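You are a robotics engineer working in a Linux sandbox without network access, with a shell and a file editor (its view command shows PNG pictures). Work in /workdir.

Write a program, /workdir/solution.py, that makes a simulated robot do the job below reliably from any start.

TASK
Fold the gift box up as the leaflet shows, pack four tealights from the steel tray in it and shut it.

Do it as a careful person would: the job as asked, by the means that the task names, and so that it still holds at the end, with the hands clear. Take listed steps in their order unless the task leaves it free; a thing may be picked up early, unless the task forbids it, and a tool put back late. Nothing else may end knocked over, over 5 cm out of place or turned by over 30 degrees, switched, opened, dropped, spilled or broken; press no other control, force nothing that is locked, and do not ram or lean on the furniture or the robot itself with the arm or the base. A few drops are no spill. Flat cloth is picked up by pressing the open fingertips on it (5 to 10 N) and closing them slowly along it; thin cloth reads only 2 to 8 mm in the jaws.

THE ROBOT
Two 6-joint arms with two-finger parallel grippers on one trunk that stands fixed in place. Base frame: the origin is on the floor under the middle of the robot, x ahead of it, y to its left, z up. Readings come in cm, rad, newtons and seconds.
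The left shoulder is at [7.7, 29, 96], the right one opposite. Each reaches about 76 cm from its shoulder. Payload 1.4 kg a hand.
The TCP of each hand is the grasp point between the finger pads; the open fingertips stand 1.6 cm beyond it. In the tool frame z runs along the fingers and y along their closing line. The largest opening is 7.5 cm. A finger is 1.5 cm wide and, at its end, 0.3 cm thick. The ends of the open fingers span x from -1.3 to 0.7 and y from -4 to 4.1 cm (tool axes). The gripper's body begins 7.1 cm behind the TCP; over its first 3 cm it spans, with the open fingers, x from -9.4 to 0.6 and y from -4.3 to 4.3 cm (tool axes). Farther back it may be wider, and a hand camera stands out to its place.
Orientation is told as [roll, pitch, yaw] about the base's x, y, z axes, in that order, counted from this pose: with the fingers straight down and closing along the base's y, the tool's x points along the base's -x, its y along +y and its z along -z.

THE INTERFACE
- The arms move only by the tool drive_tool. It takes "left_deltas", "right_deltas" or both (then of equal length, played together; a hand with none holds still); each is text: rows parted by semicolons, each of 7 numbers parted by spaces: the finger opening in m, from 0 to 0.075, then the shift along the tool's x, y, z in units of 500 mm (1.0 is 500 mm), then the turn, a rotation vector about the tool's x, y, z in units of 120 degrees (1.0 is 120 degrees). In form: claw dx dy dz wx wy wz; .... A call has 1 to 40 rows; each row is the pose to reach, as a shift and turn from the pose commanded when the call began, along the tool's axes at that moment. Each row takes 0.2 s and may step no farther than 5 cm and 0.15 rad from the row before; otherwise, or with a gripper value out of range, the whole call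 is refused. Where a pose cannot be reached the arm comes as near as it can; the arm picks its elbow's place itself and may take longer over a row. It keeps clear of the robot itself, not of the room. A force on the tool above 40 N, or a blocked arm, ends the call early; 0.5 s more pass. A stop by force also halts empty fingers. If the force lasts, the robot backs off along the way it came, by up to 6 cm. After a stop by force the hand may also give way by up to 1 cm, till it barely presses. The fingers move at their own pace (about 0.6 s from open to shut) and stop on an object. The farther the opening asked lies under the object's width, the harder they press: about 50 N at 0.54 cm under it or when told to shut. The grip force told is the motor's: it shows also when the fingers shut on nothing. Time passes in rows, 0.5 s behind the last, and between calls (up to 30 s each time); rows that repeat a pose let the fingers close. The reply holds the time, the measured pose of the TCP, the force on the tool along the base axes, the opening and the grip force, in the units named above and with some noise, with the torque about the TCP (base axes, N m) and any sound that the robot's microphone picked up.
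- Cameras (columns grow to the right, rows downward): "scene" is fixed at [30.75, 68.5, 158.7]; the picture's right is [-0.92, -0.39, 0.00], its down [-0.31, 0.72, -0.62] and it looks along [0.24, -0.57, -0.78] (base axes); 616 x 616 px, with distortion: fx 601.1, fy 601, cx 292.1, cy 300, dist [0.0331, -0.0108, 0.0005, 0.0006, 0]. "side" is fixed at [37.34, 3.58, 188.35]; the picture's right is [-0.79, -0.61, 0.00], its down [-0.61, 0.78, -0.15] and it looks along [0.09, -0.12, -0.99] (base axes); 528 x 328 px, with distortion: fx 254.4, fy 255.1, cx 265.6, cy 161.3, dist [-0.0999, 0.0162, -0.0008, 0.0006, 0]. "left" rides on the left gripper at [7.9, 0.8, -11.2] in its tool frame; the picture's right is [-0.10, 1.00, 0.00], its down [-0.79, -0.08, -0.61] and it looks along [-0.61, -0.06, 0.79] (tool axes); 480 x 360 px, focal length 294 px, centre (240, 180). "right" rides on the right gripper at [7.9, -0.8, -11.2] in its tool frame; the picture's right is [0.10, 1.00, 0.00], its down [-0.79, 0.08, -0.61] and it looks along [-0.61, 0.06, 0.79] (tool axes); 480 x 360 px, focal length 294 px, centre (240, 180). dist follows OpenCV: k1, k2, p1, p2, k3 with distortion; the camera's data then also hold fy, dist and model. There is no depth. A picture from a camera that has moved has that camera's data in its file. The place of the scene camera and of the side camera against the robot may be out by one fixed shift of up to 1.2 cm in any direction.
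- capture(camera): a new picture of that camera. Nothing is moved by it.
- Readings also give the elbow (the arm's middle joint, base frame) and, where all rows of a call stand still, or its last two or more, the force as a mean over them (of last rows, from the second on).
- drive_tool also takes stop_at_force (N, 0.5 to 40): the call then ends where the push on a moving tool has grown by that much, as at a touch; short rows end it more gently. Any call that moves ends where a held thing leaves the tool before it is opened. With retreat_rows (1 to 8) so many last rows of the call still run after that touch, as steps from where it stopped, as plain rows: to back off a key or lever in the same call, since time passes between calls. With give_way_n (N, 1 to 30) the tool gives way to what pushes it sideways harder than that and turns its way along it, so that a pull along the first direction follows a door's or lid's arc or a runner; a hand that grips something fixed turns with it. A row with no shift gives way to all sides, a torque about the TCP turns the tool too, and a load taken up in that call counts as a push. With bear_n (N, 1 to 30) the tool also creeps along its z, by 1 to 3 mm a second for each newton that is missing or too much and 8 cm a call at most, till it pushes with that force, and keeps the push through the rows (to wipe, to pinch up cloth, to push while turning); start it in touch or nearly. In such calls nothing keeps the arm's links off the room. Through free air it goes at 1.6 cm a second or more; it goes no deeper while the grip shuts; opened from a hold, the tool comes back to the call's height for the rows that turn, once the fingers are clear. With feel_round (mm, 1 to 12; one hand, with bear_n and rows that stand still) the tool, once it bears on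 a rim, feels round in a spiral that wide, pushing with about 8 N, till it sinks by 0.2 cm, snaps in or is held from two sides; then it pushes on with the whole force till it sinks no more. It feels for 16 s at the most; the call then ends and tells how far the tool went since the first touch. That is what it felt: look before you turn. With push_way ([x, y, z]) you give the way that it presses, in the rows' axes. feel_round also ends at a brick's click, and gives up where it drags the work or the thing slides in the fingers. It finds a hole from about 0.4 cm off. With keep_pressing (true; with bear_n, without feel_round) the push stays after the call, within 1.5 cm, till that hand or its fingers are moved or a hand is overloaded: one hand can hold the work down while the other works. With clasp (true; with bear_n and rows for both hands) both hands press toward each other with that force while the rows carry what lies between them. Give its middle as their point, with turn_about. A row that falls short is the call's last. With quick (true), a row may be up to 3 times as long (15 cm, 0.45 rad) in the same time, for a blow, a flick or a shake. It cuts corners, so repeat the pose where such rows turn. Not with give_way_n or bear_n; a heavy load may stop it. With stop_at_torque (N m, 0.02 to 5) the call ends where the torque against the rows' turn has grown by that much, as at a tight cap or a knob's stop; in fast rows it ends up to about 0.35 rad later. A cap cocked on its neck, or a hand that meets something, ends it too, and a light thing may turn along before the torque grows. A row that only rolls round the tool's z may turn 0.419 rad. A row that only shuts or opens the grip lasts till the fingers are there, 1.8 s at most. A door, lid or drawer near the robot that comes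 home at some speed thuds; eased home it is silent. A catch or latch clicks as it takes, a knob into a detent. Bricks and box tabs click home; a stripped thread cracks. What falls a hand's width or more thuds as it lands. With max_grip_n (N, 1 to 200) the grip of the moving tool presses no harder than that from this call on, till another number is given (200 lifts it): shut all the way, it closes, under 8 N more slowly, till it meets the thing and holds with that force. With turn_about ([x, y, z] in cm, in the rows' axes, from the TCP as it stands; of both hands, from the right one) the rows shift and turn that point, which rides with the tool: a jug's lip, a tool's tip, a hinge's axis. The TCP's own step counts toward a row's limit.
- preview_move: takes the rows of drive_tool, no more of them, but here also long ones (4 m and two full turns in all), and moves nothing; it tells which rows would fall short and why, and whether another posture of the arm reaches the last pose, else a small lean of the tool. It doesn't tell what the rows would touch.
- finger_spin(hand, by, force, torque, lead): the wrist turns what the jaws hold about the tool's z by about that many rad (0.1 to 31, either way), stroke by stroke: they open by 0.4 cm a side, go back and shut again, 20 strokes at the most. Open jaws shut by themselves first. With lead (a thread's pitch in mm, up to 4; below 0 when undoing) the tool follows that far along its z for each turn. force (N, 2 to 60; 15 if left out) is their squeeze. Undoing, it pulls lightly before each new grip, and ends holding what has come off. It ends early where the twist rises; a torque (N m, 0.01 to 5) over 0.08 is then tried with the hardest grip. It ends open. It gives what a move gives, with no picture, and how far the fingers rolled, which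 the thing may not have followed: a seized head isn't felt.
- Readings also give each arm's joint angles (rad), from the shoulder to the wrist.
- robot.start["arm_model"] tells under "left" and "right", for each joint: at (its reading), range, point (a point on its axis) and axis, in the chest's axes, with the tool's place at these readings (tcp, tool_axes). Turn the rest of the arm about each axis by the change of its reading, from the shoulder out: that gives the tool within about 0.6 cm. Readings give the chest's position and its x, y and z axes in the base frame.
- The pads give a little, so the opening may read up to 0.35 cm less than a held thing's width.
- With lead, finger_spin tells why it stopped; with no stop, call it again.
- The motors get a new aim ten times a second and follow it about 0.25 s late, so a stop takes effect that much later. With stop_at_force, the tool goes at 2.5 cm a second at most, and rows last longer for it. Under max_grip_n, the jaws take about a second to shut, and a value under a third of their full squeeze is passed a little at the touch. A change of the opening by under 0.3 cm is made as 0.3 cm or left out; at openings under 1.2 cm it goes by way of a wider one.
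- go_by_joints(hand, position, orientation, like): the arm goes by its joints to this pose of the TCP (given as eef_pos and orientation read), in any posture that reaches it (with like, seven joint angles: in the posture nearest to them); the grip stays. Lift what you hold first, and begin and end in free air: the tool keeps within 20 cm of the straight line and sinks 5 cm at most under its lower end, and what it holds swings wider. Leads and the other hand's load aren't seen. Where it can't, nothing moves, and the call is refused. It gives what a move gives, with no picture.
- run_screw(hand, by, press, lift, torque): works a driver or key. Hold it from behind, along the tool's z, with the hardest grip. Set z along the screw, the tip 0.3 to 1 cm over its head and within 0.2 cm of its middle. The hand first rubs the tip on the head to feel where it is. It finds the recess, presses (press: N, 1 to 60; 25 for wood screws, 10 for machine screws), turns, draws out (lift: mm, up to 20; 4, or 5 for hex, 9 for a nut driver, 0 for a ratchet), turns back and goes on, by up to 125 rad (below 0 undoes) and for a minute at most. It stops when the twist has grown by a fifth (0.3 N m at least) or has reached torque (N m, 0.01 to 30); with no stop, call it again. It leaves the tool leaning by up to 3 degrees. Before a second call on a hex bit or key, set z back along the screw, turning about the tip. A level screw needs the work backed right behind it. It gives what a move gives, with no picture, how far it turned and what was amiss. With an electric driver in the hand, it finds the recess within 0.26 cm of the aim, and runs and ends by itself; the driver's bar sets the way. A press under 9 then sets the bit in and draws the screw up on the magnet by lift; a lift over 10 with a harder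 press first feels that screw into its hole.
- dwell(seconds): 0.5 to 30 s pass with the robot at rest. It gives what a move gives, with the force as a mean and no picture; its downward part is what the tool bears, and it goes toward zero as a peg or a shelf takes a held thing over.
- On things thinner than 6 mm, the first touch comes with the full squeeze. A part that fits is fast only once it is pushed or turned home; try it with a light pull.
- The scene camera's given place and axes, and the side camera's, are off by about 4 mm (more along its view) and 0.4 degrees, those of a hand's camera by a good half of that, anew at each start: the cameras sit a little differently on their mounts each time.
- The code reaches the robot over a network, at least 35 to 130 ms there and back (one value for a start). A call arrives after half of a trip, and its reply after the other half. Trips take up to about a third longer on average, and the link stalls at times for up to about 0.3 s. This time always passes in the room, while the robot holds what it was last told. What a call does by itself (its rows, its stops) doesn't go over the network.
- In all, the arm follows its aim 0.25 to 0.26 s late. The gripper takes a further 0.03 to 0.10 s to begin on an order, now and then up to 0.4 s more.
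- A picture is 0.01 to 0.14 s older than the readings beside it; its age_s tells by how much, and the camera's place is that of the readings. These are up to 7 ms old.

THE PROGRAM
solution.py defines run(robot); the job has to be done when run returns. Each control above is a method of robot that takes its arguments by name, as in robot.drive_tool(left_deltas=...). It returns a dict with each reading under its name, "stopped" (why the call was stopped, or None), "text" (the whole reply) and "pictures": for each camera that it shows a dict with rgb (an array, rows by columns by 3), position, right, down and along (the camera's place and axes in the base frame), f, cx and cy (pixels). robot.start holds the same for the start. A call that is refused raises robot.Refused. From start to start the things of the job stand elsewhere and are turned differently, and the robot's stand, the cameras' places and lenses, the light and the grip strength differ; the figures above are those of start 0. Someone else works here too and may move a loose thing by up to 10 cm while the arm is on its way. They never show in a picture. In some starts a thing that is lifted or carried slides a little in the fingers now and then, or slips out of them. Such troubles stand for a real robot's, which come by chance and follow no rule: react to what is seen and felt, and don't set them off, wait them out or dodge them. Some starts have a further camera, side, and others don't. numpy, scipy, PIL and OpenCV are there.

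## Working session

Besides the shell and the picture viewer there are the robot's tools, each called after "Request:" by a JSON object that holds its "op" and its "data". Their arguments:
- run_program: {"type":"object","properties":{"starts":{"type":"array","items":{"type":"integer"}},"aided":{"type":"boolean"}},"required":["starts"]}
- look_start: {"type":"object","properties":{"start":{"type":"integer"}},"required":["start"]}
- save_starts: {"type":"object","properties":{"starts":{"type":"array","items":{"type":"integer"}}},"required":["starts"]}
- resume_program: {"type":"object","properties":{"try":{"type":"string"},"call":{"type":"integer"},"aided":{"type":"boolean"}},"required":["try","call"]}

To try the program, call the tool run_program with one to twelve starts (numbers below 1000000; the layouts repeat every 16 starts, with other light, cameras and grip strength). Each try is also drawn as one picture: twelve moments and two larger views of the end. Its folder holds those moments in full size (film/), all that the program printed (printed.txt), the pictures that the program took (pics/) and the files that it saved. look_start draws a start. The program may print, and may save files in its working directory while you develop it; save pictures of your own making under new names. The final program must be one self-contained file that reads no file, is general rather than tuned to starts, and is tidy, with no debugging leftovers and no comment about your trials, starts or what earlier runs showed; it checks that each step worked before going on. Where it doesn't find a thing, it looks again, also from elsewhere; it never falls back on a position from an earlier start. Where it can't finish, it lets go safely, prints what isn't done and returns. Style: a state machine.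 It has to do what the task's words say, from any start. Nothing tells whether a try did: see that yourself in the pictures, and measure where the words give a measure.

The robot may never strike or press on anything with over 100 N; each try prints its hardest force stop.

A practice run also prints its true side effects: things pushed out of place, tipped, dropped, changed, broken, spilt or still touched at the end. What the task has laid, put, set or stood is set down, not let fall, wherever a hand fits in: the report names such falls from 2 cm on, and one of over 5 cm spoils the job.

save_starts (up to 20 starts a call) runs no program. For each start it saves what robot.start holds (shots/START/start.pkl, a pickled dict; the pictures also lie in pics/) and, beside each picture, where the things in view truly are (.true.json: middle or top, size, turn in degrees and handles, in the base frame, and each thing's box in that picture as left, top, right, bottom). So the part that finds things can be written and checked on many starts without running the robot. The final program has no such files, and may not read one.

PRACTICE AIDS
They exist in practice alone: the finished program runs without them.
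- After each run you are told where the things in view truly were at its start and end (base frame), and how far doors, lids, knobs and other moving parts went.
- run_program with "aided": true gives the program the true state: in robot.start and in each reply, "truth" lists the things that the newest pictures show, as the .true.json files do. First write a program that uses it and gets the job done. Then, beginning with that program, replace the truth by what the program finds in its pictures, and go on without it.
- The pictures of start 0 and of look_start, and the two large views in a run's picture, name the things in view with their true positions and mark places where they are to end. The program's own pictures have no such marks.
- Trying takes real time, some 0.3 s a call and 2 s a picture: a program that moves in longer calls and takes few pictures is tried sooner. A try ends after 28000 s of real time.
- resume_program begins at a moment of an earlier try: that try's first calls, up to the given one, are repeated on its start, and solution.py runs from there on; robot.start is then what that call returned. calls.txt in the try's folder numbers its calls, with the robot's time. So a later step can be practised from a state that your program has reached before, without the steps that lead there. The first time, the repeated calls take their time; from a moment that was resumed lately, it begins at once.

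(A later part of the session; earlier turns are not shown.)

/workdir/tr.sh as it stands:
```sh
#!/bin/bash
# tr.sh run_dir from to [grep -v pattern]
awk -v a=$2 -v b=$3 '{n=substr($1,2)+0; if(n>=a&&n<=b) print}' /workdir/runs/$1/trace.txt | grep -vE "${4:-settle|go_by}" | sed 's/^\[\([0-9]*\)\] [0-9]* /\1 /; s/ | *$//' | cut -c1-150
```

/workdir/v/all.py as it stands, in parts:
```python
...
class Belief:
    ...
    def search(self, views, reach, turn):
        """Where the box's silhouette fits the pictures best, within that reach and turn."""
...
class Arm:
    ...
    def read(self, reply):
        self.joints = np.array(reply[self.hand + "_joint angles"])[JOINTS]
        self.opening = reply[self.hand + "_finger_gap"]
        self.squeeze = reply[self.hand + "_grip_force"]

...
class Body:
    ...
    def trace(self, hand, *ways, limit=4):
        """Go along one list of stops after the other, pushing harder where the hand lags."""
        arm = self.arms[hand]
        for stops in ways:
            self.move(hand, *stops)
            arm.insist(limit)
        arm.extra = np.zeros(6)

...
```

View /workdir/v/a.png

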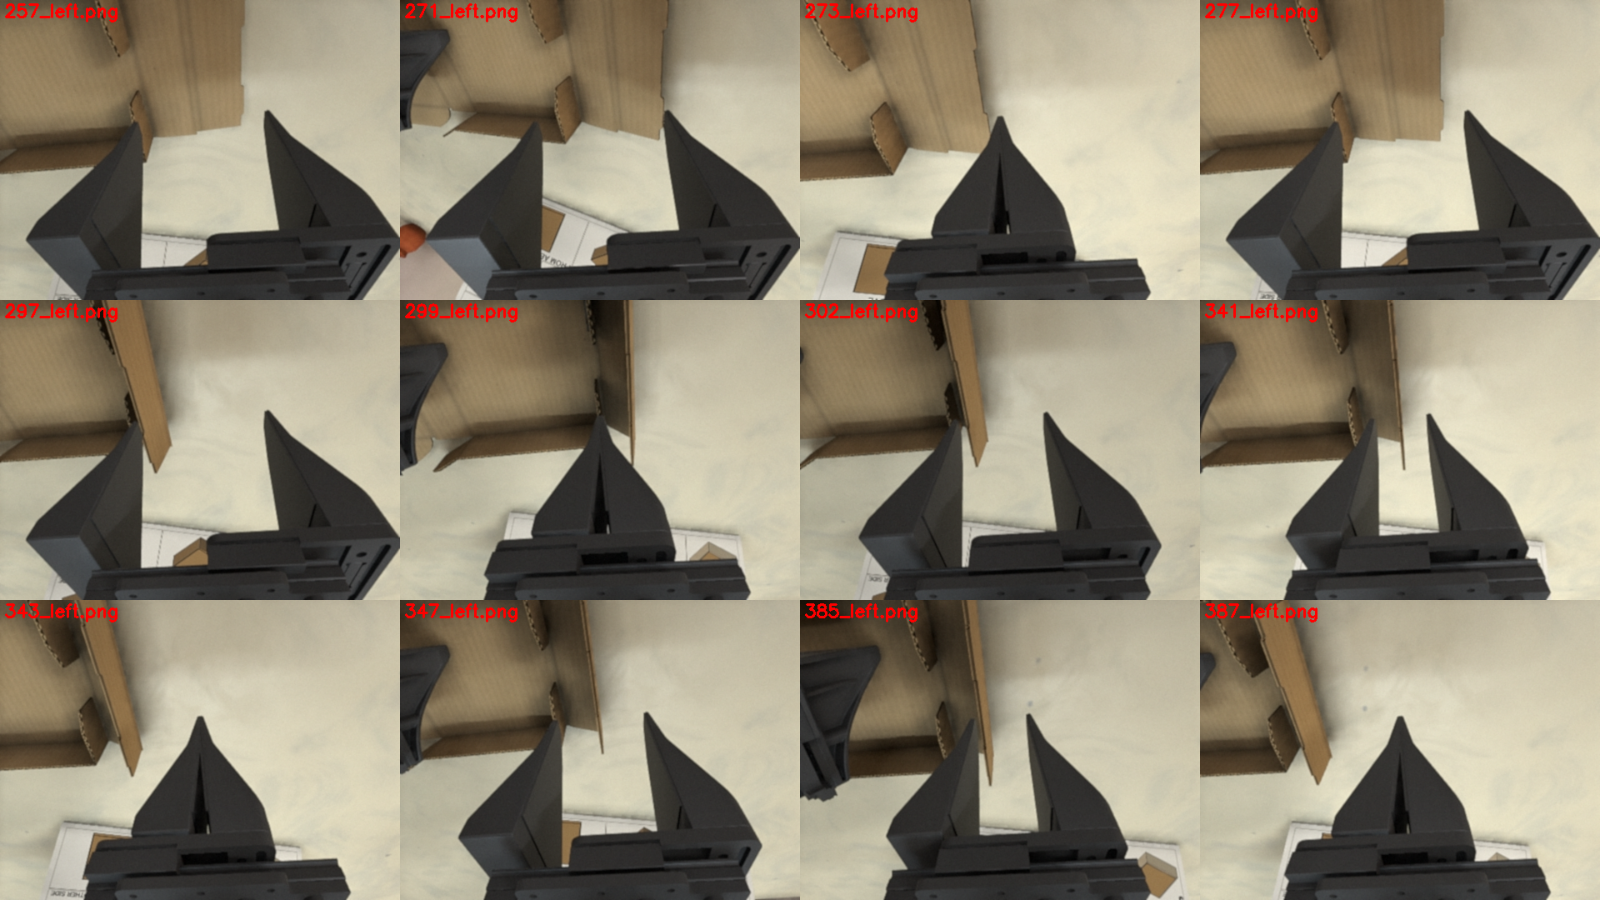

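Request:
{"op": "run_program", "data": {"starts": [62,78,94], "aided": true}}

```text
start 62: the program ran to its end; ended at 475 s after 298 calls; force stops 1, the hardest at 40 N; side effects: gift tray was pushed out of place; gift is still touched; picture: runs/121_start62/film.png
truly, at the start (base frame, cm): gift box middle [46.1, 42.2, 74.1], turned 170.0 degrees; tealight middle [47.8, -9.2, 75.4], turned 147.0 degrees; gift box inside top [46.1, 42.1, 74.3], turned 170.0 degrees; tealight middle [36.0, -12.3, 75.4], turned -153.0 degrees; tealight middle [42.8, -16.8, 75.4], turned -173.0 degrees; tealight middle [40.9, -4.8, 75.4], turned 167.0 degrees; gift box right lid wing middle [33.0, 22.2, 74.1], turned to 0.0 degrees (shut 90.0, open 0.0); gift box lid middle [42.5, 20.9, 74.1], turned to 0.0 degrees (shut 90.0, open 0.0); gift box right back ear middle [33.9, 33.1, 74.1], turned to 0.0 degrees (shut 90.0, open 0.0); gift box lid flap middle [40.8, 11.0, 74.1], turned to 0.0 degrees (shut 90.0, open 0.0); gift box back wall middle [44.3, 31.3, 74.1], turned to -0.0 degrees (shut 90.0, open 0.0); gift box left lid wing middle [51.9, 19.0, 74.1], turned to 0.0 degrees (shut 90.0, open 0.0); gift box right side middle [35.7, 44.0, 74.1], turned to 0.0 degrees (shut 90.0, open 0.0); gift box left back ear middle [54.7, 29.6, 74.1], turned to 0.0 degrees (shut 90.0, open 0.0); steel tray middle [41.9, -10.8, 74.6], turned -33.0 degrees; gift box left side middle [56.6, 40.4, 74.1], turned to 0.0 degrees (shut 90.0, open 0.0)
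truly, at the end (base frame, cm): gift box middle [39.7, 8.0, 74.1], turned -179.0 degrees; tealight middle [45.9, -35.5, 75.4], turned 179.0 degrees; gift box inside top [39.7, 7.8, 74.3], turned -179.0 degrees; tealight middle [37.6, -44.4, 75.4], turned -121.0 degrees; tealight middle [45.8, -44.5, 75.4], turned -141.0 degrees; tealight middle [37.7, -35.4, 75.4], turned -161.0 degrees; gift box back wall middle [39.9, -3.1, 74.1], turned to 0.0 degrees (shut 90.0, open 0.0); gift box right back ear middle [31.1, -3.2, 76.5], turned to -12.6 degrees (shut 90.0, open 0.0); gift box right side middle [31.5, 7.8, 76.6], turned to 88.8 degrees (shut 90.0, open 0.0); gift box wall top middle [39.6, 16.3, 79.0], turned to 81.3 degrees (shut 90.0, open 0.0); gift box left back ear middle [49.3, -2.5, 76.6], turned to -28.6 degrees (shut 90.0, open 0.0); gift box left side middle [47.8, 8.1, 76.6], turned to 91.3 degrees (shut 90.0, open 0.0); gift box front wall middle [39.6, 16.6, 76.6], turned to 89.5 degrees (shut 90.0, open 0.0); gift box inner wall middle [39.6, 15.9, 76.7], turned to 97.7 degrees (shut 90.0, open 0.0); gift box right front ear middle [34.3, 16.2, 76.6], turned to 89.6 degrees (shut 90.0, open 0.0); gift box lid middle [40.1, -13.7, 74.1], turned to -0.0 degrees (shut 90.0, open 0.0)
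truly, parts that move: gift box right lid wing turns from 90 (shut) to 0 (open) degrees: 0 at the start, 0 to 0.1 on the way, 0.1 at the end; gift box lid turns from 90 (shut) to 0 (open) degrees: 0 at the start, 0 to 0 on the way, -0 at the end; gift box right back ear turns from 90 (shut) to 0 (open) degrees: 0 at the start, -29.7 to 0 on the way, -12.6 at the end; gift box lid flap turns from 90 (shut) to 0 (open) degrees: 0 at the start, 0 to 0 on the way, 0 at the end; gift box back wall turns from 90 (shut) to 0 (open) degrees: -0 at the start, -0.4 to 0.8 on the way, 0 at the end; gift box left lid wing turns from 90 (shut) to 0 (open) degrees: 0 at the start, 0 to 0.4 on the way, 0.4 at the end; gift box right side turns from 90 (shut) to 0 (open) degrees: 0 at the start, 0 to 148.6 on the way, 88.8 at the end; gift box left back ear turns from 90 (shut) to 0 (open) degrees: 0 at the start, -59.1 to 0.1 on the way, -28.6 at the end

start 78: the program ran to its end; ended at 675 s after 402 calls; force stops 0; side effects: gift tray was pushed out of place; gift is still touched; picture: runs/121_start78/film.png
truly, at the start (base frame, cm): gift box middle [46.2, 42.2, 74.1], turned 170.0 degrees; tealight middle [47.8, -9.3, 75.4], turned 147.0 degrees; gift box inside top [46.1, 42.0, 74.3], turned 170.0 degrees; tealight middle [36.0, -12.3, 75.4], turned -153.0 degrees; tealight middle [42.8, -16.8, 75.4], turned -173.0 degrees; tealight middle [40.9, -4.8, 75.4], turned 167.0 degrees; gift box right lid wing middle [33.0, 22.2, 74.1], turned to 0.0 degrees (shut 90.0, open 0.0); gift box lid middle [42.5, 20.9, 74.1], turned to 0.0 degrees (shut 90.0, open 0.0); gift box right back ear middle [33.9, 33.1, 74.1], turned to 0.0 degrees (shut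 90.0, open 0.0); gift box lid flap middle [40.8, 10.9, 74.1], turned to 0.0 degrees (shut 90.0, open 0.0); leaflet middle [43.0, -59.4, 125.3], turned -180.0 degrees; gift box back wall middle [44.3, 31.3, 74.1], turned to -0.0 degrees (shut 90.0, open 0.0); gift box left lid wing middle [51.9, 19.0, 74.1], turned to 0.0 degrees (shut 90.0, open 0.0); gift box right side middle [35.7, 44.0, 74.1], turned to 0.0 degrees (shut 90.0, open 0.0); steel tray middle [41.9, -10.8, 74.6], turned -33.0 degrees; gift box left back ear middle [54.7, 29.6, 74.1], turned to 0.0 degrees (shut 90.0, open 0.0)
truly, at the end (base frame, cm): gift box middle [39.7, 8.3, 74.1], turned -179.0 degrees; tealight middle [46.1, -35.3, 75.4], turned 179.0 degrees; gift box inside top [39.7, 8.1, 74.3], turned -179.0 degrees; tealight middle [37.8, -44.2, 75.4], turned -121.0 degrees; tealight middle [46.0, -44.3, 75.4], turned -141.0 degrees; tealight middle [37.9, -35.2, 75.4], turned -161.0 degrees; gift box back wall middle [40.0, -2.8, 74.1], turned to 0.0 degrees (shut 90.0, open 0.0); gift box right back ear middle [31.2, -2.9, 76.5], turned to -10.5 degrees (shut 90.0, open 0.0); gift box right side middle [31.5, 8.1, 76.6], turned to 88.0 degrees (shut 90.0, open 0.0); gift box inner wall middle [39.5, 18.0, 80.1], turned to 29.7 degrees (shut 90.0, open 0.0); gift box wall top middle [39.5, 19.9, 78.2], turned to 58.7 degrees (shut 90.0, open 0.0); gift box left back ear middle [49.4, -2.2, 76.6], turned to -30.1 degrees (shut 90.0, open 0.0); gift box left side middle [47.8, 8.5, 76.6], turned to 91.9 degrees (shut 90.0, open 0.0); gift box front wall middle [39.5, 18.5, 76.0], turned to 50.4 degrees (shut 90.0, open 0.0); gift box lid middle [40.2, -13.3, 74.2], turned to -0.0 degrees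 (shut 90.0, open 0.0); gift box right front ear middle [34.2, 16.6, 76.7], turned to 88.4 degrees (shut 90.0, open 0.0)
truly, parts that move: gift box right lid wing turns from 90 (shut) to 0 (open) degrees: 0 at the start, 0 to 0.1 on the way, 0.1 at the end; gift box lid turns from 90 (shut) to 0 (open) degrees: 0 at the start, -0.1 to 0.1 on the way, -0 at the end; gift box right back ear turns from 90 (shut) to 0 (open) degrees: 0 at the start, -27 to 0 on the way, -10.5 at the end; gift box lid flap turns from 90 (shut) to 0 (open) degrees: 0 at the start, 0 to 0 on the way, 0 at the end; gift box back wall turns from 90 (shut) to 0 (open) degrees: -0 at the start, -0.2 to 0.5 on the way, 0 at the end; gift box left lid wing turns from 90 (shut) to 0 (open) degrees: 0 at the start, 0 to 0.1 on the way, 0.1 at the end; gift box right side turns from 90 (shut) to 0 (open) degrees: 0 at the start, 0 to 147.5 on the way, 88 at the end; gift box left back ear turns from 90 (shut) to 0 (open) degrees: 0 at the start, -63.9 to 0.1 on the way, -30.1 at the end

start 94: the program ran to its end; ended at 533 s after 324 calls; force stops 1, the hardest at 40 N; side effects: gift tray was pushed out of place; picture: runs/121_start94/film.png
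truly, at the start (base frame, cm): gift box middle [46.2, 42.2, 74.1], turned 170.0 degrees; tealight middle [47.8, -9.3, 75.4], turned 147.0 degrees; gift box inside top [46.1, 42.0, 74.3], turned 170.0 degrees; tealight middle [36.0, -12.3, 75.4], turned -153.0 degrees; tealight middle [42.8, -16.8, 75.4], turned -173.0 degrees; tealight middle [40.9, -4.8, 75.4], turned 167.0 degrees; gift box right lid wing middle [33.0, 22.2, 74.1], turned to 0.0 degrees (shut 90.0, open 0.0); gift box lid middle [42.5, 20.9, 74.1], turned to 0.0 degrees (shut 90.0, open 0.0); gift box right back ear middle [33.9, 33.1, 74.1], turned to 0.0 degrees (shut 90.0, open 0.0); gift box back wall middle [44.3, 31.3, 74.1], turned to -0.0 degrees (shut 90.0, open 0.0); gift box lid flap middle [40.8, 10.9, 74.1], turned to 0.0 degrees (shut 90.0, open 0.0); gift box left lid wing middle [51.9, 19.0, 74.1], turned to 0.0 degrees (shut 90.0, open 0.0); gift box left back ear middle [54.7, 29.6, 74.1], turned to 0.0 degrees (shut 90.0, open 0.0); gift box right side middle [35.7, 44.0, 74.1], turned to 0.0 degrees (shut 90.0, open 0.0); leaflet middle [43.0, -59.4, 125.3], turned -180.0 degrees; gift box left side middle [56.6, 40.4, 74.1], turned to 0.0 degrees (shut 90.0, open 0.0)
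truly, at the end (base frame, cm): gift box middle [40.7, 8.2, 74.2], turned -178.0 degrees; tealight middle [45.8, -35.7, 75.4], turned 180.0 degrees; gift box inside top [40.7, 8.0, 74.3], turned -178.0 degrees; tealight middle [40.2, -43.3, 75.4], turned -119.0 degrees; tealight middle [45.7, -44.7, 75.4], turned -140.0 degrees; tealight middle [37.7, -35.6, 75.4], turned -160.0 degrees; gift box back wall middle [41.1, -2.9, 74.2], turned to 0.0 degrees (shut 90.0, open 0.0); gift box right back ear middle [32.3, -3.1, 76.5], turned to -11.2 degrees (shut 90.0, open 0.0); gift box right side middle [32.5, 7.9, 76.6], turned to 88.8 degrees (shut 90.0, open 0.0); gift box wall top middle [40.4, 16.5, 79.0], turned to 81.0 degrees (shut 90.0, open 0.0); gift box left back ear middle [49.8, -2.5, 76.5], turned to -10.7 degrees (shut 90.0, open 0.0); gift box front wall middle [40.4, 16.9, 76.6], turned to 89.5 degrees (shut 90.0, open 0.0); gift box inner wall middle [40.4, 16.2, 76.7], turned to 98.1 degrees (shut 90.0, open 0.0); gift box left side middle [48.9, 8.5, 76.6], turned to 88.8 degrees (shut 90.0, open 0.0); gift box right front ear middle [35.1, 16.3, 76.6], turned to 89.6 degrees (shut 90.0, open 0.0); gift box left front ear middle [45.7, 16.7, 76.6], turned to 89.6 degrees (shut 90.0, open 0.0)
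truly, parts that move: gift box right lid wing turns from 90 (shut) to 0 (open) degrees: 0 at the start, 0 to 0.4 on the way, 0.4 at the end; gift box lid turns from 90 (shut) to 0 (open) degrees: 0 at the start, 0 to 0 on the way, -0 at the end; gift box right back ear turns from 90 (shut) to 0 (open) degrees: 0 at the start, -27.8 to 0 on the way, -11.2 at the end; gift box back wall turns from 90 (shut) to 0 (open) degrees: -0 at the start, -0.6 to 1 on the way, 0 at the end; gift box lid flap turns from 90 (shut) to 0 (open) degrees: 0 at the start, 0 to 0 on the way, 0 at the end; gift box left lid wing turns from 90 (shut) to 0 (open) degrees: 0 at the start, 0 to 0.2 on the way, 0.2 at the end; gift box left back ear turns from 90 (shut) to 0 (open) degrees: 0 at the start, -26.8 to 0.1 on the way, -10.7 at the end; gift box right side turns from 90 (shut) to 0 (open) degrees: 0 at the start, 0 to 148.1 on the way, 88.8 at the end
```

```bash
cd /workdir; for s in 62 78 94; do echo "#### $s"; sed -n '/== raise_front_wall/,$p' runs/121_start$s/log.txt | cut -c1-230; done
```

```text
#### 62
== raise_front_wall (call 205, t 348, real 422)
[210] lift_front le 84/84 x1 box 0.5 -0.3 0 z0.2 |
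[224] lift_front le 198/216 x4 box 0.3 0.0 1 z0.2 | fr=15~2(15)
== raise_front_wall (call 224, t 382, real 469)
[228] sweep_front le 80/89 x2 box 0.2 -0.2 1 z0.2 |
   [232] raise_front_wall/sweep_front !! ['stopped in row 2 (left hand): the force on the tool passed its limit at 40 N (the readings are from after the stop)']
TROUBLE Stopped stopped in row 2 (left hand): the force on the tool passed its limit at 40 N (the readings are from after the stop); the commanded pose is now the measured one in raise_front_wall/sweep_front/trace
== raise_front_wall (call 236, t 398, real 489)
[240] hold_floor ri 176/152 x3 box 0.3 0.2 1 z0.2 |
[246] sweep_front le 87/93 x1 box 0.2 0.1 1 z0.2 |
[267] sweep_front le 156/204 x12 box 0.1 0.1 1 z0.2 | fr=53~2(50) rim=25~6(46)* in=27~5(2)* s-=97~2(92)
== raise_front_wall (call 267, t 435, real 540)
== roll_front_wall (call 267, t 435, real 540)
[270] tuck_front le 103/128 x2 box 0.1 -0.1 1 z0.2 | rim=25~6(46)* in=27~5(2)*
   [282] roll_front_wall/tuck_front !! ['stopped in row 2 (left hand): the held thing left the tool']
   [292] roll_front_wall/tuck_front !! ['heard: click, click']
[298] tuck_front le 149/143 x1 box 0.4 -0.2 1 z0.2 | fr=90~1(90) rim=92~8(81) in=90~8(98) s-=100~3(91)*
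== roll_front_wall (call 298, t 475, real 606)
END fold_back_ears call 298 t 475 real 606 bk=-0 fr=90 in=98 be-=-29 fe-=90 w-=0 s-=91 lid=-0 fl=0 be+=-13 fe+=90 w+=0 s+=89 rim=81 | 39.7 8.0 -179
#### 78
== raise_front_wall (call 200, t 346, real 414)
[205] lift_front le 92/86 x1 box 0.4 -0.4 1 z0.3 |
[219] lift_front le 214/220 x4 box 0.2 -0.0 0 z0.3 | fr=15~2(17)
== raise_front_wall (call 219, t 380, real 462)
[223] sweep_front le 93/92 x1 box 0.1 -0.1 0 z0.3 |
[244] sweep_front le 176/218 x12 box 0.0 -0.1 1 z0.3 | fr=52~2(50) rim=27~6(49)* in=26~5(2)*
== raise_front_wall (call 244, t 411, real 505)
== roll_front_wall (call 244, t 411, real 505)
[247] tuck_front le 108/124 x2 box 0.1 -0.3 1 z0.3 | rim=26~6(49)* in=25~5(2)*
[284] tuck_front le 180/190 x6 box 0.0 -0.0 1 z0.3 | rim=44~5(59) in=45~5(30)*
== roll_front_wall (call 284, t 483, real 619)
[287] tuck_front le 60/64 x1 box -0.0 -0.2 1 z0.3 | in=45~5(30)*
[324] tuck_front le 146/170 x12 box 0.3 -0.3 1 z0.3 |
== roll_front_wall (call 324, t 544, real 707)
[327] tuck_front le 84/90 x1 box 0.1 -0.3 1 z0.3 | fr=48~2(49) in=45~6(30)*
[363] tuck_front le 175/189 x6 box 0.1 0.0 1 z0.3 | fr=54~2(52)
== roll_front_wall (call 363, t 609, real 798)
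[366] tuck_front le 62/67 x1 box -0.0 -0.2 1 z0.3 |
[402] tuck_front le 149/168 x12 box -0.0 0.2 1 z0.3 | rim=42~6(59)*
ENOUGH in roll_front_wall
END roll_front_wall call 402 t 674 real 891 bk=0 fr=50 in=30 be-=-30 fe-=90 w-=0 s-=92 lid=-0 fl=0 be+=-10 fe+=88 w+=0 s+=88 rim=59 | 39.7 8.3 -179
#### 94
== raise_front_wall (call 249, t 435, real 516)
[254] lift_front le 97/84 x1 box 0.6 -0.4 1 z0.4 |
[266] lift_front le 249/210 x4 box 0.3 0.1 1 z0.4 | fr=15~2(17)
== raise_front_wall (call 266, t 467, real 561)
[270] sweep_front le 108/91 x1 box 0.3 -0.1 1 z0.3 |
[290] sweep_front le 210/206 x6 box 0.1 0.0 1 z0.3 | fr=51~2(50) rim=25~6(45)* in=24~5(2)*
== raise_front_wall (call 290, t 495, real 602)
== roll_front_wall (call 290, t 495, real 602)
[293] tuck_front le 127/115 x1 box 0.1 -0.1 1 z0.3 | rim=25~6(45)* in=22~5(2)*
   [306] roll_front_wall/tuck_front !! ['stopped in row 2 (left hand): the held thing left the tool']
   [309] roll_front_wall/tuck_front !! ['stopped in row 2 (left hand): the held thing left the tool']
   [313] roll_front_wall/tuck_front !! ['stopped in row 8 (left hand): the force on the tool passed its limit at 40 N (the readings are from after the stop)']
   [318] roll_front_wall/tuck_front !! ['heard: click, click']
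[324] tuck_front le 196/138 x1 box 0.3 -0.1 1 z0.3 | fr=90~1(90) rim=91~8(81) in=90~8(98)
== roll_front_wall (call 324, t 533, real 664)
END fold_back_ears call 324 t 533 real 664 bk=0 fr=90 in=98 be-=-11 fe-=90 w-=0 s-=89 lid=-0 fl=0 be+=-11 fe+=90 w+=0 s+=89 rim=81 | 40.7 8.2 -178
```

```bash
cd /workdir && ./tr.sh 121_start78 245 325 | cut -c1-170; echo; ./tr.sh 121_start62 268 293 | cut -c1-170; cat src/b_box.py | sed -n 1,124p
```

```text
246 tuck_front/approach l 0.1,-13.7,14.0 err 0.1,-0.1,0.0 g5.0 N0 F5
248 roll_front_wall/tuck_front l 0.2,-13.3,6.9 err 0.2,-0.1,0.3 g4.4 N0 F4
250 roll_front_wall/tuck_front l 0.3,-8.1,5.8 err 0.3,-0.3,0.3 g4.7 N0 F7 | fr=76 in=4 rim=61
251 roll_front_wall/tuck_front l 0.3,-6.8,5.6 err 0.3,0.5,1.1 g4.7 N0 F5 | fr=90 in=2 rim=56
252 roll_front_wall/tuck_front l 0.3,-6.6,4.9 err 0.3,0.5,1.3 g4.3 N0 F14 | in=4 fe+=90 rim=66
253 roll_front_wall/tuck_front l 0.4,-6.7,4.4 err 0.4,0.4,1.7 g3.7 N1 F19 | in=10 rim=71
254 roll_front_wall/tuck_front l 0.4,-6.9,4.1 err 0.4,0.4,2.1 g3.3 N3 F20 | in=16 rim=75
255 roll_front_wall/tuck_front l 0.4,-6.9,3.9 err 0.4,0.4,2.9 g3.3 N3 F28 | fr=89 in=15 rim=76
256 roll_front_wall/tuck_front l 0.6,-7.0,3.8 err 0.6,0.3,3.3 g3.3 N3 F31
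257 roll_front_wall/tuck_front l 0.4,-7.0,3.9 err 0.4,0.3,3.5 g3.3 N3 F31 | rim=77
258 roll_front_wall/tuck_front l 0.4,-7.2,4.0 err 0.4,0.3,3.1 g2.5 N2 F17 | fr=90 in=10 fe-=91 fe+=92 s+=89 rim=84
259 roll_front_wall/tuck_front l 0.3,-7.6,4.1 err 0.3,0.2,3.2 g1.9 N4 F14 | rim=88
260 roll_front_wall/tuck_front l 0.3,-7.9,4.1 err 0.3,0.2,3.2 g1.4 N6 F17 | in=8 rim=91 | 39.6 8.1 -179
261 roll_front_wall/tuck_front l 0.3,-8.0,4.2 err 0.3,0.1,2.7 g1.4 N6 F10
263 tuck_front/grip l 0.3,-8.0,3.9 err 0.3,0.1,2.4 g1.4 N6 F21
264 roll_front_wall/tuck_front l 0.7,-8.5,3.1 err 0.7,0.3,2.8 g1.4 N6 F36 | fr=86 fe-=90 fe+=89 rim=96
265 roll_front_wall/tuck_front l 0.3,-8.4,3.9 err 0.3,0.4,3.6 g0.7 N54 F22 | fr=88 s+=90 rim=97
266 roll_front_wall/tuck_front l 0.3,-8.3,4.2 err 0.3,-0.2,2.7 g1.4 N0 F12 | fr=91 in=8
268 tuck_front/grip l 0.4,-8.0,3.9 err 0.4,0.1,2.4 g0.7 N8 F22 | in=6 rim=97
269 roll_front_wall/tuck_front l 0.7,-8.4,3.1 err 0.7,0.4,2.8 g0.7 N8 F38
270 roll_front_wall/tuck_front l 0.3,-8.3,3.9 err 0.3,0.5,3.6 g0.5 N54 F22
271 roll_front_wall/tuck_front l 0.4,-7.9,4.0 err 0.4,0.1,2.5 g1.4 N0 F9 | in=10 rim=98
273 tuck_front/grip l 0.4,-7.9,3.7 err 0.4,0.2,2.2 g1.3 N11 F20
274 roll_front_wall/tuck_front l 0.7,-8.3,2.8 err 0.7,0.5,2.5 g1.3 N10 F35 | in=18
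275 roll_front_wall/tuck_front l 0.2,-8.2,3.6 err 0.2,0.5,3.3 g1.1 N54 F21 | in=26
276 roll_front_wall/tuck_front l 0.3,-7.8,3.7 err 0.3,0.3,2.2 g1.6 N7 F8 | in=22
278 tuck_front/grip l 0.3,-7.8,3.5 err 0.3,0.3,2.0 g1.5 N15 F18
279 roll_front_wall/tuck_front l 0.7,-8.3,2.0 err 0.7,0.4,1.7 g1.4 N16 F30 | in=57
280 roll_front_wall/tuck_front l 0.2,-8.1,2.7 err 0.2,0.6,2.4 g1.4 N54 F16
281 roll_front_wall/tuck_front l -0.4,-7.8,11.1 err -0.4,0.5,0.1 g3.0 N0 F2 | fr=52 in=30 s+=88 rim=59
283 tuck_front/look l -0.1,-15.8,12.0 err -0.1,-0.1,-0.0 g0.0 N37 F5
286 tuck_front/approach l 0.0,-13.8,13.9 err 0.0,-0.1,-0.1 g5.0 N0 F4
288 roll_front_wall/tuck_front l 0.4,-11.1,6.1 err 0.4,-0.3,-0.2 g4.5 N0 F2
291 roll_front_wall/tuck_front l 0.2,-9.1,4.5 err 0.2,-1.8,0.0 g4.8 N1 F11 | fr=44 rim=85
292 roll_front_wall/tuck_front l 0.2,-8.7,4.1 err 0.2,-1.6,0.5 g4.2 N2 F14 | fr=48 in=24 fe+=96 rim=92
293 roll_front_wall/tuck_front l 0.3,-8.4,4.0 err 0.3,-1.3,1.3 g3.7 N2 F19 | fr=54 in=33 fe-=109 fe+=115 rim=85
294 roll_front_wall/tuck_front l 0.2,-8.1,4.0 err 0.2,-0.8,2.1 g3.4 N0 F22 | fr=58 in=43 fe-=120 fe+=129 s+=89 rim=76
295 roll_front_wall/tuck_front l 0.2,-8.1,3.9 err 0.2,-0.8,2.9 g3.4 N0 F28 | fe-=121 fe+=130
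296 roll_front_wall/tuck_front l 0.3,-8.2,3.8 err 0.3,-0.9,3.3 g3.4 N0 F31
297 roll_front_wall/tuck_front l 0.3,-8.2,3.7 err 0.3,-0.9,3.4 g3.4 N0 F31 | in=41 rim=77
298 roll_front_wall/tuck_front l 0.2,-7.8,4.1 err 0.2,-0.2,3.2 g2.3 N0 F19 | fr=59 in=46 fe-=120 rim=72
299 roll_front_wall/tuck_front l 0.1,-7.6,4.3 err 0.1,0.2,3.4 g1.8 N0 F16
300 roll_front_wall/tuck_front l 0.1,-7.6,4.2 err 0.1,0.5,3.3 g1.3 N0 F16 | fe-=119
301 roll_front_wall/tuck_front l 0.1,-7.5,4.3 err 0.1,0.6,2.8 g1.3 N0 F11
303 tuck_front/grip l 0.1,-7.5,4.0 err 0.1,0.6,2.5 g1.1 N5 F22 | fe-=112 fe+=125
304 roll_front_wall/tuck_front l 0.5,-7.7,3.3 err 0.5,1.1,3.0 g1.1 N4 F38 | fe-=108 fe+=122 s+=90
305 roll_front_wall/tuck_front l 0.0,-7.7,4.1 err 0.0,1.0,3.8 g0.0 N40 F24 | fe-=106 fe+=121 rim=72
306 roll_front_wall/tuck_front l 0.1,-7.5,4.3 err 0.1,0.5,2.8 g1.3 N0 F11 | fr=60 fe-=101 fe+=119 rim=72
308 tuck_front/grip l 0.1,-7.3,4.0 err 0.1,0.8,2.5 g0.0 N42 F23 | fe-=97 fe+=110
309 roll_front_wall/tuck_front l 0.4,-7.6,3.2 err 0.4,1.2,2.9 g0.0 N42 F38 | in=49 rim=70
310 roll_front_wall/tuck_front l -0.0,-7.4,4.0 err -0.0,1.3,3.7 g0.0 N41 F23
311 roll_front_wall/tuck_front l 0.0,-6.6,4.4 err 0.0,1.5,2.9 g1.4 N0 F12 | in=47 fe-=94 fe+=106 rim=71
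313 tuck_front/grip l 0.0,-7.4,4.0 err 0.0,0.6,2.5 g0.0 N15 F22 | fe+=104
314 roll_front_wall/tuck_front l 0.4,-7.5,3.2 err 0.4,1.2,2.9 g0.0 N15 F38 | in=51 s+=91 rim=68
315 roll_front_wall/tuck_front l -0.0,-7.4,4.0 err -0.0,1.4,3.7 g0.0 N15 F22
316 roll_front_wall/tuck_front l -0.0,-6.5,4.4 err -0.0,1.6,2.9 g1.4 N0 F11 | in=47 fe-=93 fe+=102 rim=71
318 tuck_front/grip l -0.0,-7.4,4.0 err -0.0,0.7,2.5 g0.0 N14 F23
319 roll_front_wall/tuck_front l 0.5,-7.5,3.2 err 0.5,1.2,2.9 g0.0 N14 F37 | in=51 rim=68
320 roll_front_wall/tuck_front l -0.1,-7.4,4.0 err -0.1,1.4,3.7 g0.0 N14 F23
321 roll_front_wall/tuck_front l -0.2,-7.4,11.0 err -0.2,0.9,-0.0 g3.0 N0 F3 | fr=49 in=30 fe-=90 fe+=89 s+=88 rim=59
323 tuck_front/look l 0.1,-15.7,12.1 err 0.1,-0.0,0.1 g0.0 N38 F5

269 tuck_front/approach l 0.1,-13.7,14.0 err 0.0,-0.1,-0.0 g5.0 N0 F4 |  | 40.1 7.7 -179
271 roll_front_wall/tuck_front l 0.1,-13.2,7.1 err 0.1,-0.1,0.5 g4.4 N0 F1
274 roll_front_wall/tuck_front l 0.3,-8.0,5.2 err 0.3,-0.3,-0.3 g4.8 N0 F5 | fr=80 in=3 rim=62
275 roll_front_wall/tuck_front l 0.4,-7.1,4.5 err 0.4,0.2,0.1 g4.8 N0 F2 | fr=88 in=5 rim=71
276 roll_front_wall/tuck_front l 0.3,-6.9,3.8 err 0.3,0.2,0.3 g4.5 N1 F7 | in=11 rim=79
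277 roll_front_wall/tuck_front l 0.4,-6.9,3.1 err 0.4,0.3,0.4 g3.8 N0 F7 | fr=91 fe+=92 rim=94
278 roll_front_wall/tuck_front l 0.4,-7.0,2.7 err 0.4,0.3,0.7 g3.5 N0 F9 | in=19 fe+=90 s+=90 rim=98
279 roll_front_wall/tuck_front l -0.2,-7.0,1.2 err -0.2,0.3,0.2 g3.2 N2 F7 | in=42
280 roll_front_wall/tuck_front l -0.2,-7.1,0.4 err -0.2,0.2,-0.0 g3.2 N2 F6 | in=49 fe-=92
281 roll_front_wall/tuck_front l -0.2,-7.1,0.4 err -0.2,0.2,0.0 g3.2 N1 F6
282 roll_front_wall/tuck_front l -0.2,-7.4,0.9 err -0.2,0.1,-0.0 g2.4 N3 F2 | fr=89 in=67 fe-=90 fe+=90 rim=91 | 40.1 7.8 -179
283 roll_front_wall/tuck_front l -0.1,-7.4,0.9 err -0.1,0.1,-0.0 g2.4 N3 F5
284 roll_front_wall/tuck_front l -0.3,-7.5,1.0 err -0.3,0.4,0.1 g2.0 N21 F4 | fr=90 in=77 rim=86
285 roll_front_wall/tuck_front l -0.3,-7.8,1.0 err -0.3,0.3,0.1 g1.5 N14 F5 | in=98 s+=89 rim=73
286 roll_front_wall/tuck_front l -0.1,-7.8,1.2 err -0.1,0.2,-0.3 g1.5 N6 F3 | fr=89 in=96 rim=74 | 40.1 7.7 -179 tilt 1
287 tuck_front/grip l -0.2,-7.8,1.3 err -0.2,0.2,-0.2 g1.5 N7 F3 |  | 40.1 7.8 -179 tilt 1
288 roll_front_wall/tuck_front l 0.2,-8.3,0.2 err 0.2,0.5,-0.1 g1.5 N9 F17 |  | 39.8 7.9 -178
289 roll_front_wall/tuck_front l 0.0,-8.5,0.5 err 0.0,0.3,0.2 g0.8 N54 F4 | fr=90 in=107 rim=73 | 39.8 7.9 -179
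290 roll_front_wall/tuck_front l 0.2,-8.1,1.1 err 0.2,-0.1,-0.4 g1.4 N0 F3 | in=102 rim=76
291 tuck_front/grip l 0.3,-8.3,1.2 err 0.3,-0.2,-0.3 g0.9 N8 F1 | rim=78
292 roll_front_wall/tuck_front l 0.5,-8.6,-0.6 err 0.5,0.2,-0.9 g0.9 N36 F14 | in=99 rim=82 | 39.7 8.0 -179
293 roll_front_wall/tuck_front l 0.4,-8.6,-0.2 err 0.4,0.2,-0.5 g0.9 N33 F3


# ---------------------------------------------------------------- the box's cut
# Box frame: origin under the middle of the floor, y toward the lid, z up.
# Panels of the +x side end in "+", their mirror images in "-".

CARD = 0.26
HALF_WIDTH, HALF_LENGTH, EAR_CREASE = 8.15, 8.65, 8.32
WALL, RIM, INNER_WALL, LID, FLAP, WING = 4.77, 0.68, 4.68, 16.3, 3.83, 4.01


class Panel:
    """A convex piece of card, hinged on its parent; the outline lies in the flat blank."""

    def __init__(self, parent, pivot, axis, outline):
        self.parent = parent
        self.pivot = np.array([*pivot, CARD / 2])
        self.axis = np.array([*axis, 0.0])
        outline = np.array(outline, float)
        self.corners = np.c_[outline, np.zeros(len(outline))]
        sides = np.roll(outline, -1, 0) - outline
        outward = np.c_[sides[:, 1], -sides[:, 0], np.zeros(len(sides))]
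        self.normals = np.vstack([outward, [0, 0, 1], [0, 0, -1]])
        self.levels = np.r_[(outward[:, :2] * outline).sum(1), CARD, 0]
        samples, tangents = [], []
        for corner, side in zip(outline, sides):
            length = np.linalg.norm(side)
            count = max(1, int(length / 0.55))
            samples += [[*(corner + side * (i + 0.5) / count), 0] for i in range(count)]
            tangents += [[*(side / length), 0]] * count
        self.samples, self.tangents = np.array(samples), np.array(tangents)
        self.on_crease = (np.abs(np.cross(self.samples - self.pivot, self.axis)[:, 2]) < 1e-6) & bool(parent)


def cut_blank():
    def mirror(outline):
        return [(-x, y) for x, y in outline][::-1]

    def whole(half):
        return half + mirror(half)

    panels = {
        "floor": Panel(None, (0, 0), (1, 0), whole([(8.15, -8.65), (8.15, 8.65)])),
        "front": Panel("floor", (0, -8.65), (-1, 0), whole([(8.2, -13.42), (8.2, -8.65)])),
        "rim": Panel("front", (0, -13.42), (-1, 0), whole([(7.9, -14.1), (8.1, -13.42)])),
        "inner": Panel("rim", (0, -14.1), (-1, 0), whole([(7.55, -18.78), (7.85, -14.1)])),
        "back": Panel("floor", (0, 8.65), (1, 0), whole([(8.15, 8.65), (8.15, 13.42)])),
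        "lid": Panel("back", (0, 13.42), (1, 0), whole([(7.65, 13.42), (7.65, 29.72)])),
        "flap": Panel("lid", (0, 29.72), (1, 0), whole([(7.1, 29.72), (6.0, 33.55)])),
    }
    for s, tag in ((1, "+"), (-1, "-")):
        sided = list if s > 0 else mirror
        panels["side" + tag] = Panel("floor", (8.15 * s, 0), (0, -s), sided(
            [(8.15, -8.32), (12.9, -8.32), (12.9, 8.32), (8.15, 8.32)]))
        panels["front ear" + tag] = Panel("side" + tag, (0, -8.32), (-1, 0), sided(
            [(8.4, -14.3), (11.65, -14.3), (12.7, -12.3), (12.7, -8.32), (8.4, -8.32)]))
        panels["back ear" + tag] = Panel("side" + tag, (0, 8.32), (1, 0), sided(
            [(8.45, 8.32), (12.72, 8.32), (12.72, 11.9), (11.66, 13.78), (8.45, 13.78)]))
        panels["wing" + tag] = Panel("lid", (7.65 * s, 0), (0, -s), sided(
            [(7.65, 13.9), (8.95, 14.5), (10.0, 15.6), (10.85, 16.8), (11.66, 18.3),
             (11.66, 27.4), (7.65, 28.8)]))
    return panels


PANELS = cut_blank()
NAMES = list(PANELS)
HINGES = NAMES[1:]
SIDES, WINGS = ("side+", "side-"), ("wing+", "wing-")


def hangs_on(name, hinge):
    while name is not None and name != hinge:
        name = PANELS[name].parent
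    return name is not None


PARENTS = np.array([NAMES.index(panel.parent or "floor") for panel in PANELS.values()])
MOVES_WITH = np.array([[hangs_on(name, hinge) for hinge in HINGES] for name in NAMES], float)


def panel_poses(box, angles):
    poses = {}
    for name, panel in PANELS.items():
        if panel.parent is None:
            poses[name] = box
        else:
            fold = turn_about(panel.axis * np.radians(angles.get(name, 0.0)), panel.pivot)
            poses[name] = poses[panel.parent] @ fold
    return poses


def first_hits(poses, origin, directions):
    """For each ray the index of the first panel that it meets (or -1), and how far off."""
    depth, index = np.full(len(directions), 1e9), np.full(len(directions), -1)
    for i, (name, panel) in enumerate(PANELS.items()):
        local = inverse(poses[name])
        rate = directions @ local[:3, :3].T @ panel.normals.T
        rate[np.abs(rate) < 1e-9] = 1e-9
        crossing = (panel.levels - panel.normals @ apply(local, origin)) / rate
        enters = np.where(rate < 0, crossing, 0).max(1)
        leaves = np.where(rate > 0, crossing, 1e9).min(1)
        nearer = (enters < leaves) & (enters < depth)
        depth[nearer], index[nearer] = enters[nearer], i
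    return index, depth


def heading(degrees):
    """In the upright plane across a crease (x inward, z up): where a panel folded so far points."""
    return np.array([-cos(degrees), sin(degrees)])


def on_panels(folds, lengths, off=CARD / 2):
    """In that plane: the end of a row of panels, moved `off` the last one's outer face."""
    total = np.cumsum(folds)
    return [0, CARD / 2] + heading(total) @ lengths + off * heading(total[-1] - 90)


def on_inner_wall(front, roll, along, off=CARD / 2):
    rim = min(0.7 * roll, 85)
    return on_panels([front, rim, roll - rim], [WALL, RIM, along], off)


def on_lid(back, lid, along, off=CARD / 2):
    return on_panels([back, lid], [WALL, along], off)
```

```bash
cd /workdir && python - <<'E'
import glob,re
for p in sorted(glob.glob('runs/*/trace.txt'),key=lambda p:p):
    run=p.split('/')[1]
    if int(run.split('_')[0])<95: continue
    L=open(p).read().split('\n'); st={}; seq=[]; cur=None
    for l in L:
        m=l.split('|')
        if len(m)>1:
            for k,v in re.findall(r'(\S+)=(-?\d+)',m[1]): st[k]=int(v)
        if 'tuck_front/approach' in l and (cur is None or cur['n']>3):
            cur=dict(n=0,s=(st.get('s+'),st.get('s-')),f=(st.get('fr'),st.get('rim',0)+st.get('in',0)),errs=[]); seq.append(cur)
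        if cur is not None and 'roll_front_wall/tuck_front' in l:
            cur['n']+=1; e=re.search(r'err (\S+),(\S+),(\S+) ',l)
            if e and cur['n']<=10: cur['errs'].append(float(e[3]))
            cur['end']=(st.get('fr'),st.get('rim',0)+st.get('in',0))
    if seq: print(run,*['| s%s f%s maxerr %.1f end%s'%(c['s'],c['f'],max(c['errs']+[0]),c.get('end')) for c in seq])
E
```

```text
096_start2 | s(92, 90) f(50, 48) maxerr 0.9 end(90, 179)
097_start12 | s(89, 92) f(51, 43) maxerr 0.8 end(52, 117) | s(90, 92) f(52, 117) maxerr 4.1 end(16, 117) | s(89, 92) f(16, 117) maxerr 4.1 end(18, 117) | s(88, 92) f(18, 117) maxerr 0.7 end(14, 116) | s(89, 92) f(14, 116) maxerr 4.2 end(24, 117) | s(89, 91) f(24, 117) maxerr 0.7 end(13, 108)
097_start14 | s(89, 92) f(51, 41) maxerr 0.7 end(52, 116) | s(90, 92) f(52, 116) maxerr 4.0 end(51, 112) | s(89, 92) f(51, 112) maxerr 4.0 end(52, 108) | s(89, 92) f(52, 108) maxerr 4.0 end(52, 104) | s(89, 92) f(52, 104) maxerr 4.1 end(52, 104) | s(89, 92) f(52, 104) maxerr 4.1 end(52, 102)
097_start4 | s(89, 91) f(51, 42) maxerr 0.8 end(90, 178)
097_start5 | s(88, 88) f(50, 51) maxerr 0.6 end(90, 178)
097_start6 | s(89, 92) f(50, 42) maxerr 0.7 end(90, 179)
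097_start8 | s(87, 92) f(50, 50) maxerr 0.8 end(90, 179)
097_start9 | s(90, 92) f(50, 46) maxerr 0.8 end(90, 179)
098_start5 | s(88, 88) f(50, 51) maxerr 0.0 endNone
100_start5 | s(88, 88) f(50, 51) maxerr 0.0 endNone
101_start10 | s(88, 92) f(50, 47) maxerr 0.8 end(90, 179)
105_start10 | s(88, 92) f(50, 47) maxerr 0.7 end(90, 179)
106_start0 | s(89, 89) f(50, 52) maxerr 0.9 end(90, 179)
106_start1 | s(88, 92) f(50, 43) maxerr 0.6 end(90, 179)
106_start11 | s(84, 92) f(50, 45) maxerr 0.7 end(90, 179)
106_start13 | s(89, 89) f(50, 52) maxerr 0.7 end(90, 180) | s(90, 89) f(90, 180) maxerr 0.3 end(90, 180) | s(90, 89) f(90, 180) maxerr 0.2 end(90, 180) | s(90, 89) f(90, 179) maxerr 0.4 end(90, 180) | s(90, 89) f(90, 180) maxerr 0.2 end(90, 180) | s(90, 89) f(90, 180) maxerr 0.1 end(90, 180) | s(90, 89) f(90, 180) maxerr 0.1 end(90, 180) | s(90, 89) f(90, 180) maxerr 0.2 end(90, 180) | s(90, 89) f(90, 180) maxerr 0.1 end(90, 180)
106_start15 | s(88, 88) f(50, 49) maxerr 0.6 end(89, 180)
106_start2 | s(92, 88) f(49, 50) maxerr 0.7 end(90, 180)
106_start3 | s(89, 91) f(50, 51) maxerr 0.8 end(90, 179)
106_start6 | s(89, 89) f(50, 51) maxerr 0.7 end(90, 180)
106_start7 | s(89, 88) f(50, 48) maxerr 0.7 end(90, 179)
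106_start8 | s(88, 92) f(50, 47) maxerr 0.9 end(90, 179)
107_start0 | s(89, 90) f(50, 46) maxerr 1.2 end(90, 179)
107_start13 | s(92, 89) f(49, 52) maxerr 0.9 end(90, 180)
107_start15 | s(83, 92) f(51, 37) maxerr 0.8 end(90, 180)
107_start20 | s(87, 91) f(50, 50) maxerr 0.8 end(90, 180)
107_start21 | s(88, 88) f(50, 46) maxerr 0.6 end(90, 180)
107_start25 | s(88, 92) f(50, 45) maxerr 0.8 end(90, 180)
107_start26 | s(90, 90) f(49, 54) maxerr 0.9 end(90, 179)
107_start28 | s(85, 90) f(51, 41) maxerr 0.7 end(90, 179) | s(85, 90) f(50, 116) maxerr 3.9 end(51, 114) | s(85, 90) f(51, 114) maxerr 3.6 end(90, 180) | s(85, 90) f(52, 101) maxerr 3.8 end(46, 101) | s(85, 90) f(46, 101) maxerr 3.8 end(52, 101) | s(85, 90) f(52, 101) maxerr 3.6 end(52, 105) | s(85, 90) f(52, 105) maxerr 3.9 end(50, 104) | s(85, 91) f(50, 104) maxerr 3.6 end(52, 108) | s(85, 91) f(52, 108) maxerr 3.9 end(52, 108)
107_start30 | s(86, 84) f(50, 53) maxerr 0.8 end(90, 179)
109_start33 | s(89, 92) f(51, 42) maxerr 0.7 end(90, 180)
109_start34 | s(92, 89) f(50, 49) maxerr 0.7 end(90, 180)
109_start36 | s(92, 92) f(50, 42) maxerr 0.6 end(90, 179)
109_start37 | s(89, 92) f(50, 44) maxerr 1.1 end(90, 179)
109_start39 | s(89, 88) f(50, 46) maxerr 0.9 end(89, 179)
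109_start40 | s(88, 92) f(50, 44) maxerr 0.9 end(90, 180)
109_start41 | s(86, 92) f(50, 45) maxerr 0.6 end(90, 179)
109_start44 | s(88, 92) f(51, 43) maxerr 0.7 end(90, 179)
109_start45 | s(92, 84) f(50, 46) maxerr 0.8 end(90, 180)
109_start47 | s(85, 92) f(51, 44) maxerr 0.7 end(90, 179)
114_start46 | s(88, 88) f(50, 49) maxerr 0.8 end(90, 179)
117_start48 | s(88, 92) f(50, 52) maxerr 0.9 end(90, 180)
117_start49 | s(90, 92) f(51, 39) maxerr 1.0 end(90, 180)
117_start50 | s(92, 92) f(51, 47) maxerr 0.7 end(90, 179)
117_start51 | s(88, 90) f(50, 50) maxerr 1.2 end(90, 180)
117_start52 | s(90, 92) f(51, 45) maxerr 0.8 end(90, 179)
117_start53 | s(88, 92) f(50, 48) maxerr 0.5 end(90, 179)
117_start54 | s(86, 88) f(50, 47) maxerr 0.6 end(90, 180)
117_start55 | s(87, 91) f(50, 38) maxerr 0.7 end(90, 180)
117_start56 | s(89, 92) f(50, 41) maxerr 1.2 end(90, 181)
117_start57 | s(89, 92) f(50, 49) maxerr 0.9 end(90, 180)
117_start58 | s(90, 92) f(50, 46) maxerr 0.6 end(90, 179)
117_start59 | s(88, 92) f(50, 43) maxerr 1.0 end(90, 179)
121_start62 | s(89, 92) f(50, 48) maxerr 0.7 end(90, 180)
121_start78 | s(88, 91) f(50, 51) maxerr 3.5 end(52, 89) | s(88, 91) f(52, 89) maxerr 3.4 end(49, 89) | s(88, 91) f(49, 89) maxerr 3.4 end(52, 89) | s(88, 91) f(52, 89) maxerr 3.5 end(50, 89)
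121_start94 | s(88, 87) f(50, 47) maxerr 0.6 end(90, 179)
```

```bash
cd /workdir && grep -l press_front_home runs/{09,1}*/log.txt | tr '\n' ' '; echo; grep -h "press_front_home" runs/{10,11,12}*/log.txt | cut -c1-160 | head -20; echo; grep -c "heard: click" runs/{107,109,117}*/log.txt | tr '\n' ' '; python - <<'E'
import cv2,glob,numpy as np
ps=[p for p in sorted(glob.glob('/workdir/runs/120_start62/pics/*.png')) if 399<int(p.split('/')[-1][:3])<480 and p[-8:-4] in('left','ight','cene')]
ims=[]
for p in ps[:16]:
    im=cv2.imread(p); cv2.putText(im,p.split('/')[-1],(5,20),0,0.7,(0,0,255),2); ims.append(cv2.resize(im,(400,300)))
while len(ims)%4: ims.append(ims[0]*0)
cv2.imwrite('/workdir/v/a.png',np.vstack([np.hstack(ims[i:i+4]) for i in range(0,len(ims),4)]))
E
```

```text
runs/097_start4/log.txt runs/097_start5/log.txt runs/097_start6/log.txt runs/097_start8/log.txt 

runs/107_start0/log.txt:1 runs/107_start13/log.txt:1 runs/107_start15/log.txt:1 runs/107_start20/log.txt:1 runs/107_start21/log.txt:1 runs/107_start25/log.txt:1 runs/107_start26/log.txt:1 runs/107_start28/log.txt:0 runs/107_start30/log.txt:1 runs/107_start7/log.txt:0 runs/109_start33/log.txt:1 runs/109_start34/log.txt:1 runs/109_start36/log.txt:1 runs/109_start37/log.txt:1 runs/109_start39/log.txt:1 runs/109_start40/log.txt:1 runs/109_start41/log.txt:1 runs/109_start42/log.txt:0 runs/109_start44/log.txt:1 runs/109_start45/log.txt:1 runs/109_start46/log.txt:0 runs/109_start47/log.txt:1 runs/117_start48/log.txt:1 runs/117_start49/log.txt:1 runs/117_start50/log.txt:1 runs/117_start51/log.txt:1 runs/117_start52/log.txt:1 runs/117_start53/log.txt:1 runs/117_start54/log.txt:1 runs/117_start55/log.txt:1 runs/117_start56/log.txt:1 runs/117_start57/log.txt:1 runs/117_start58/log.txt:1 runs/117_start59/log.txt:1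 
```

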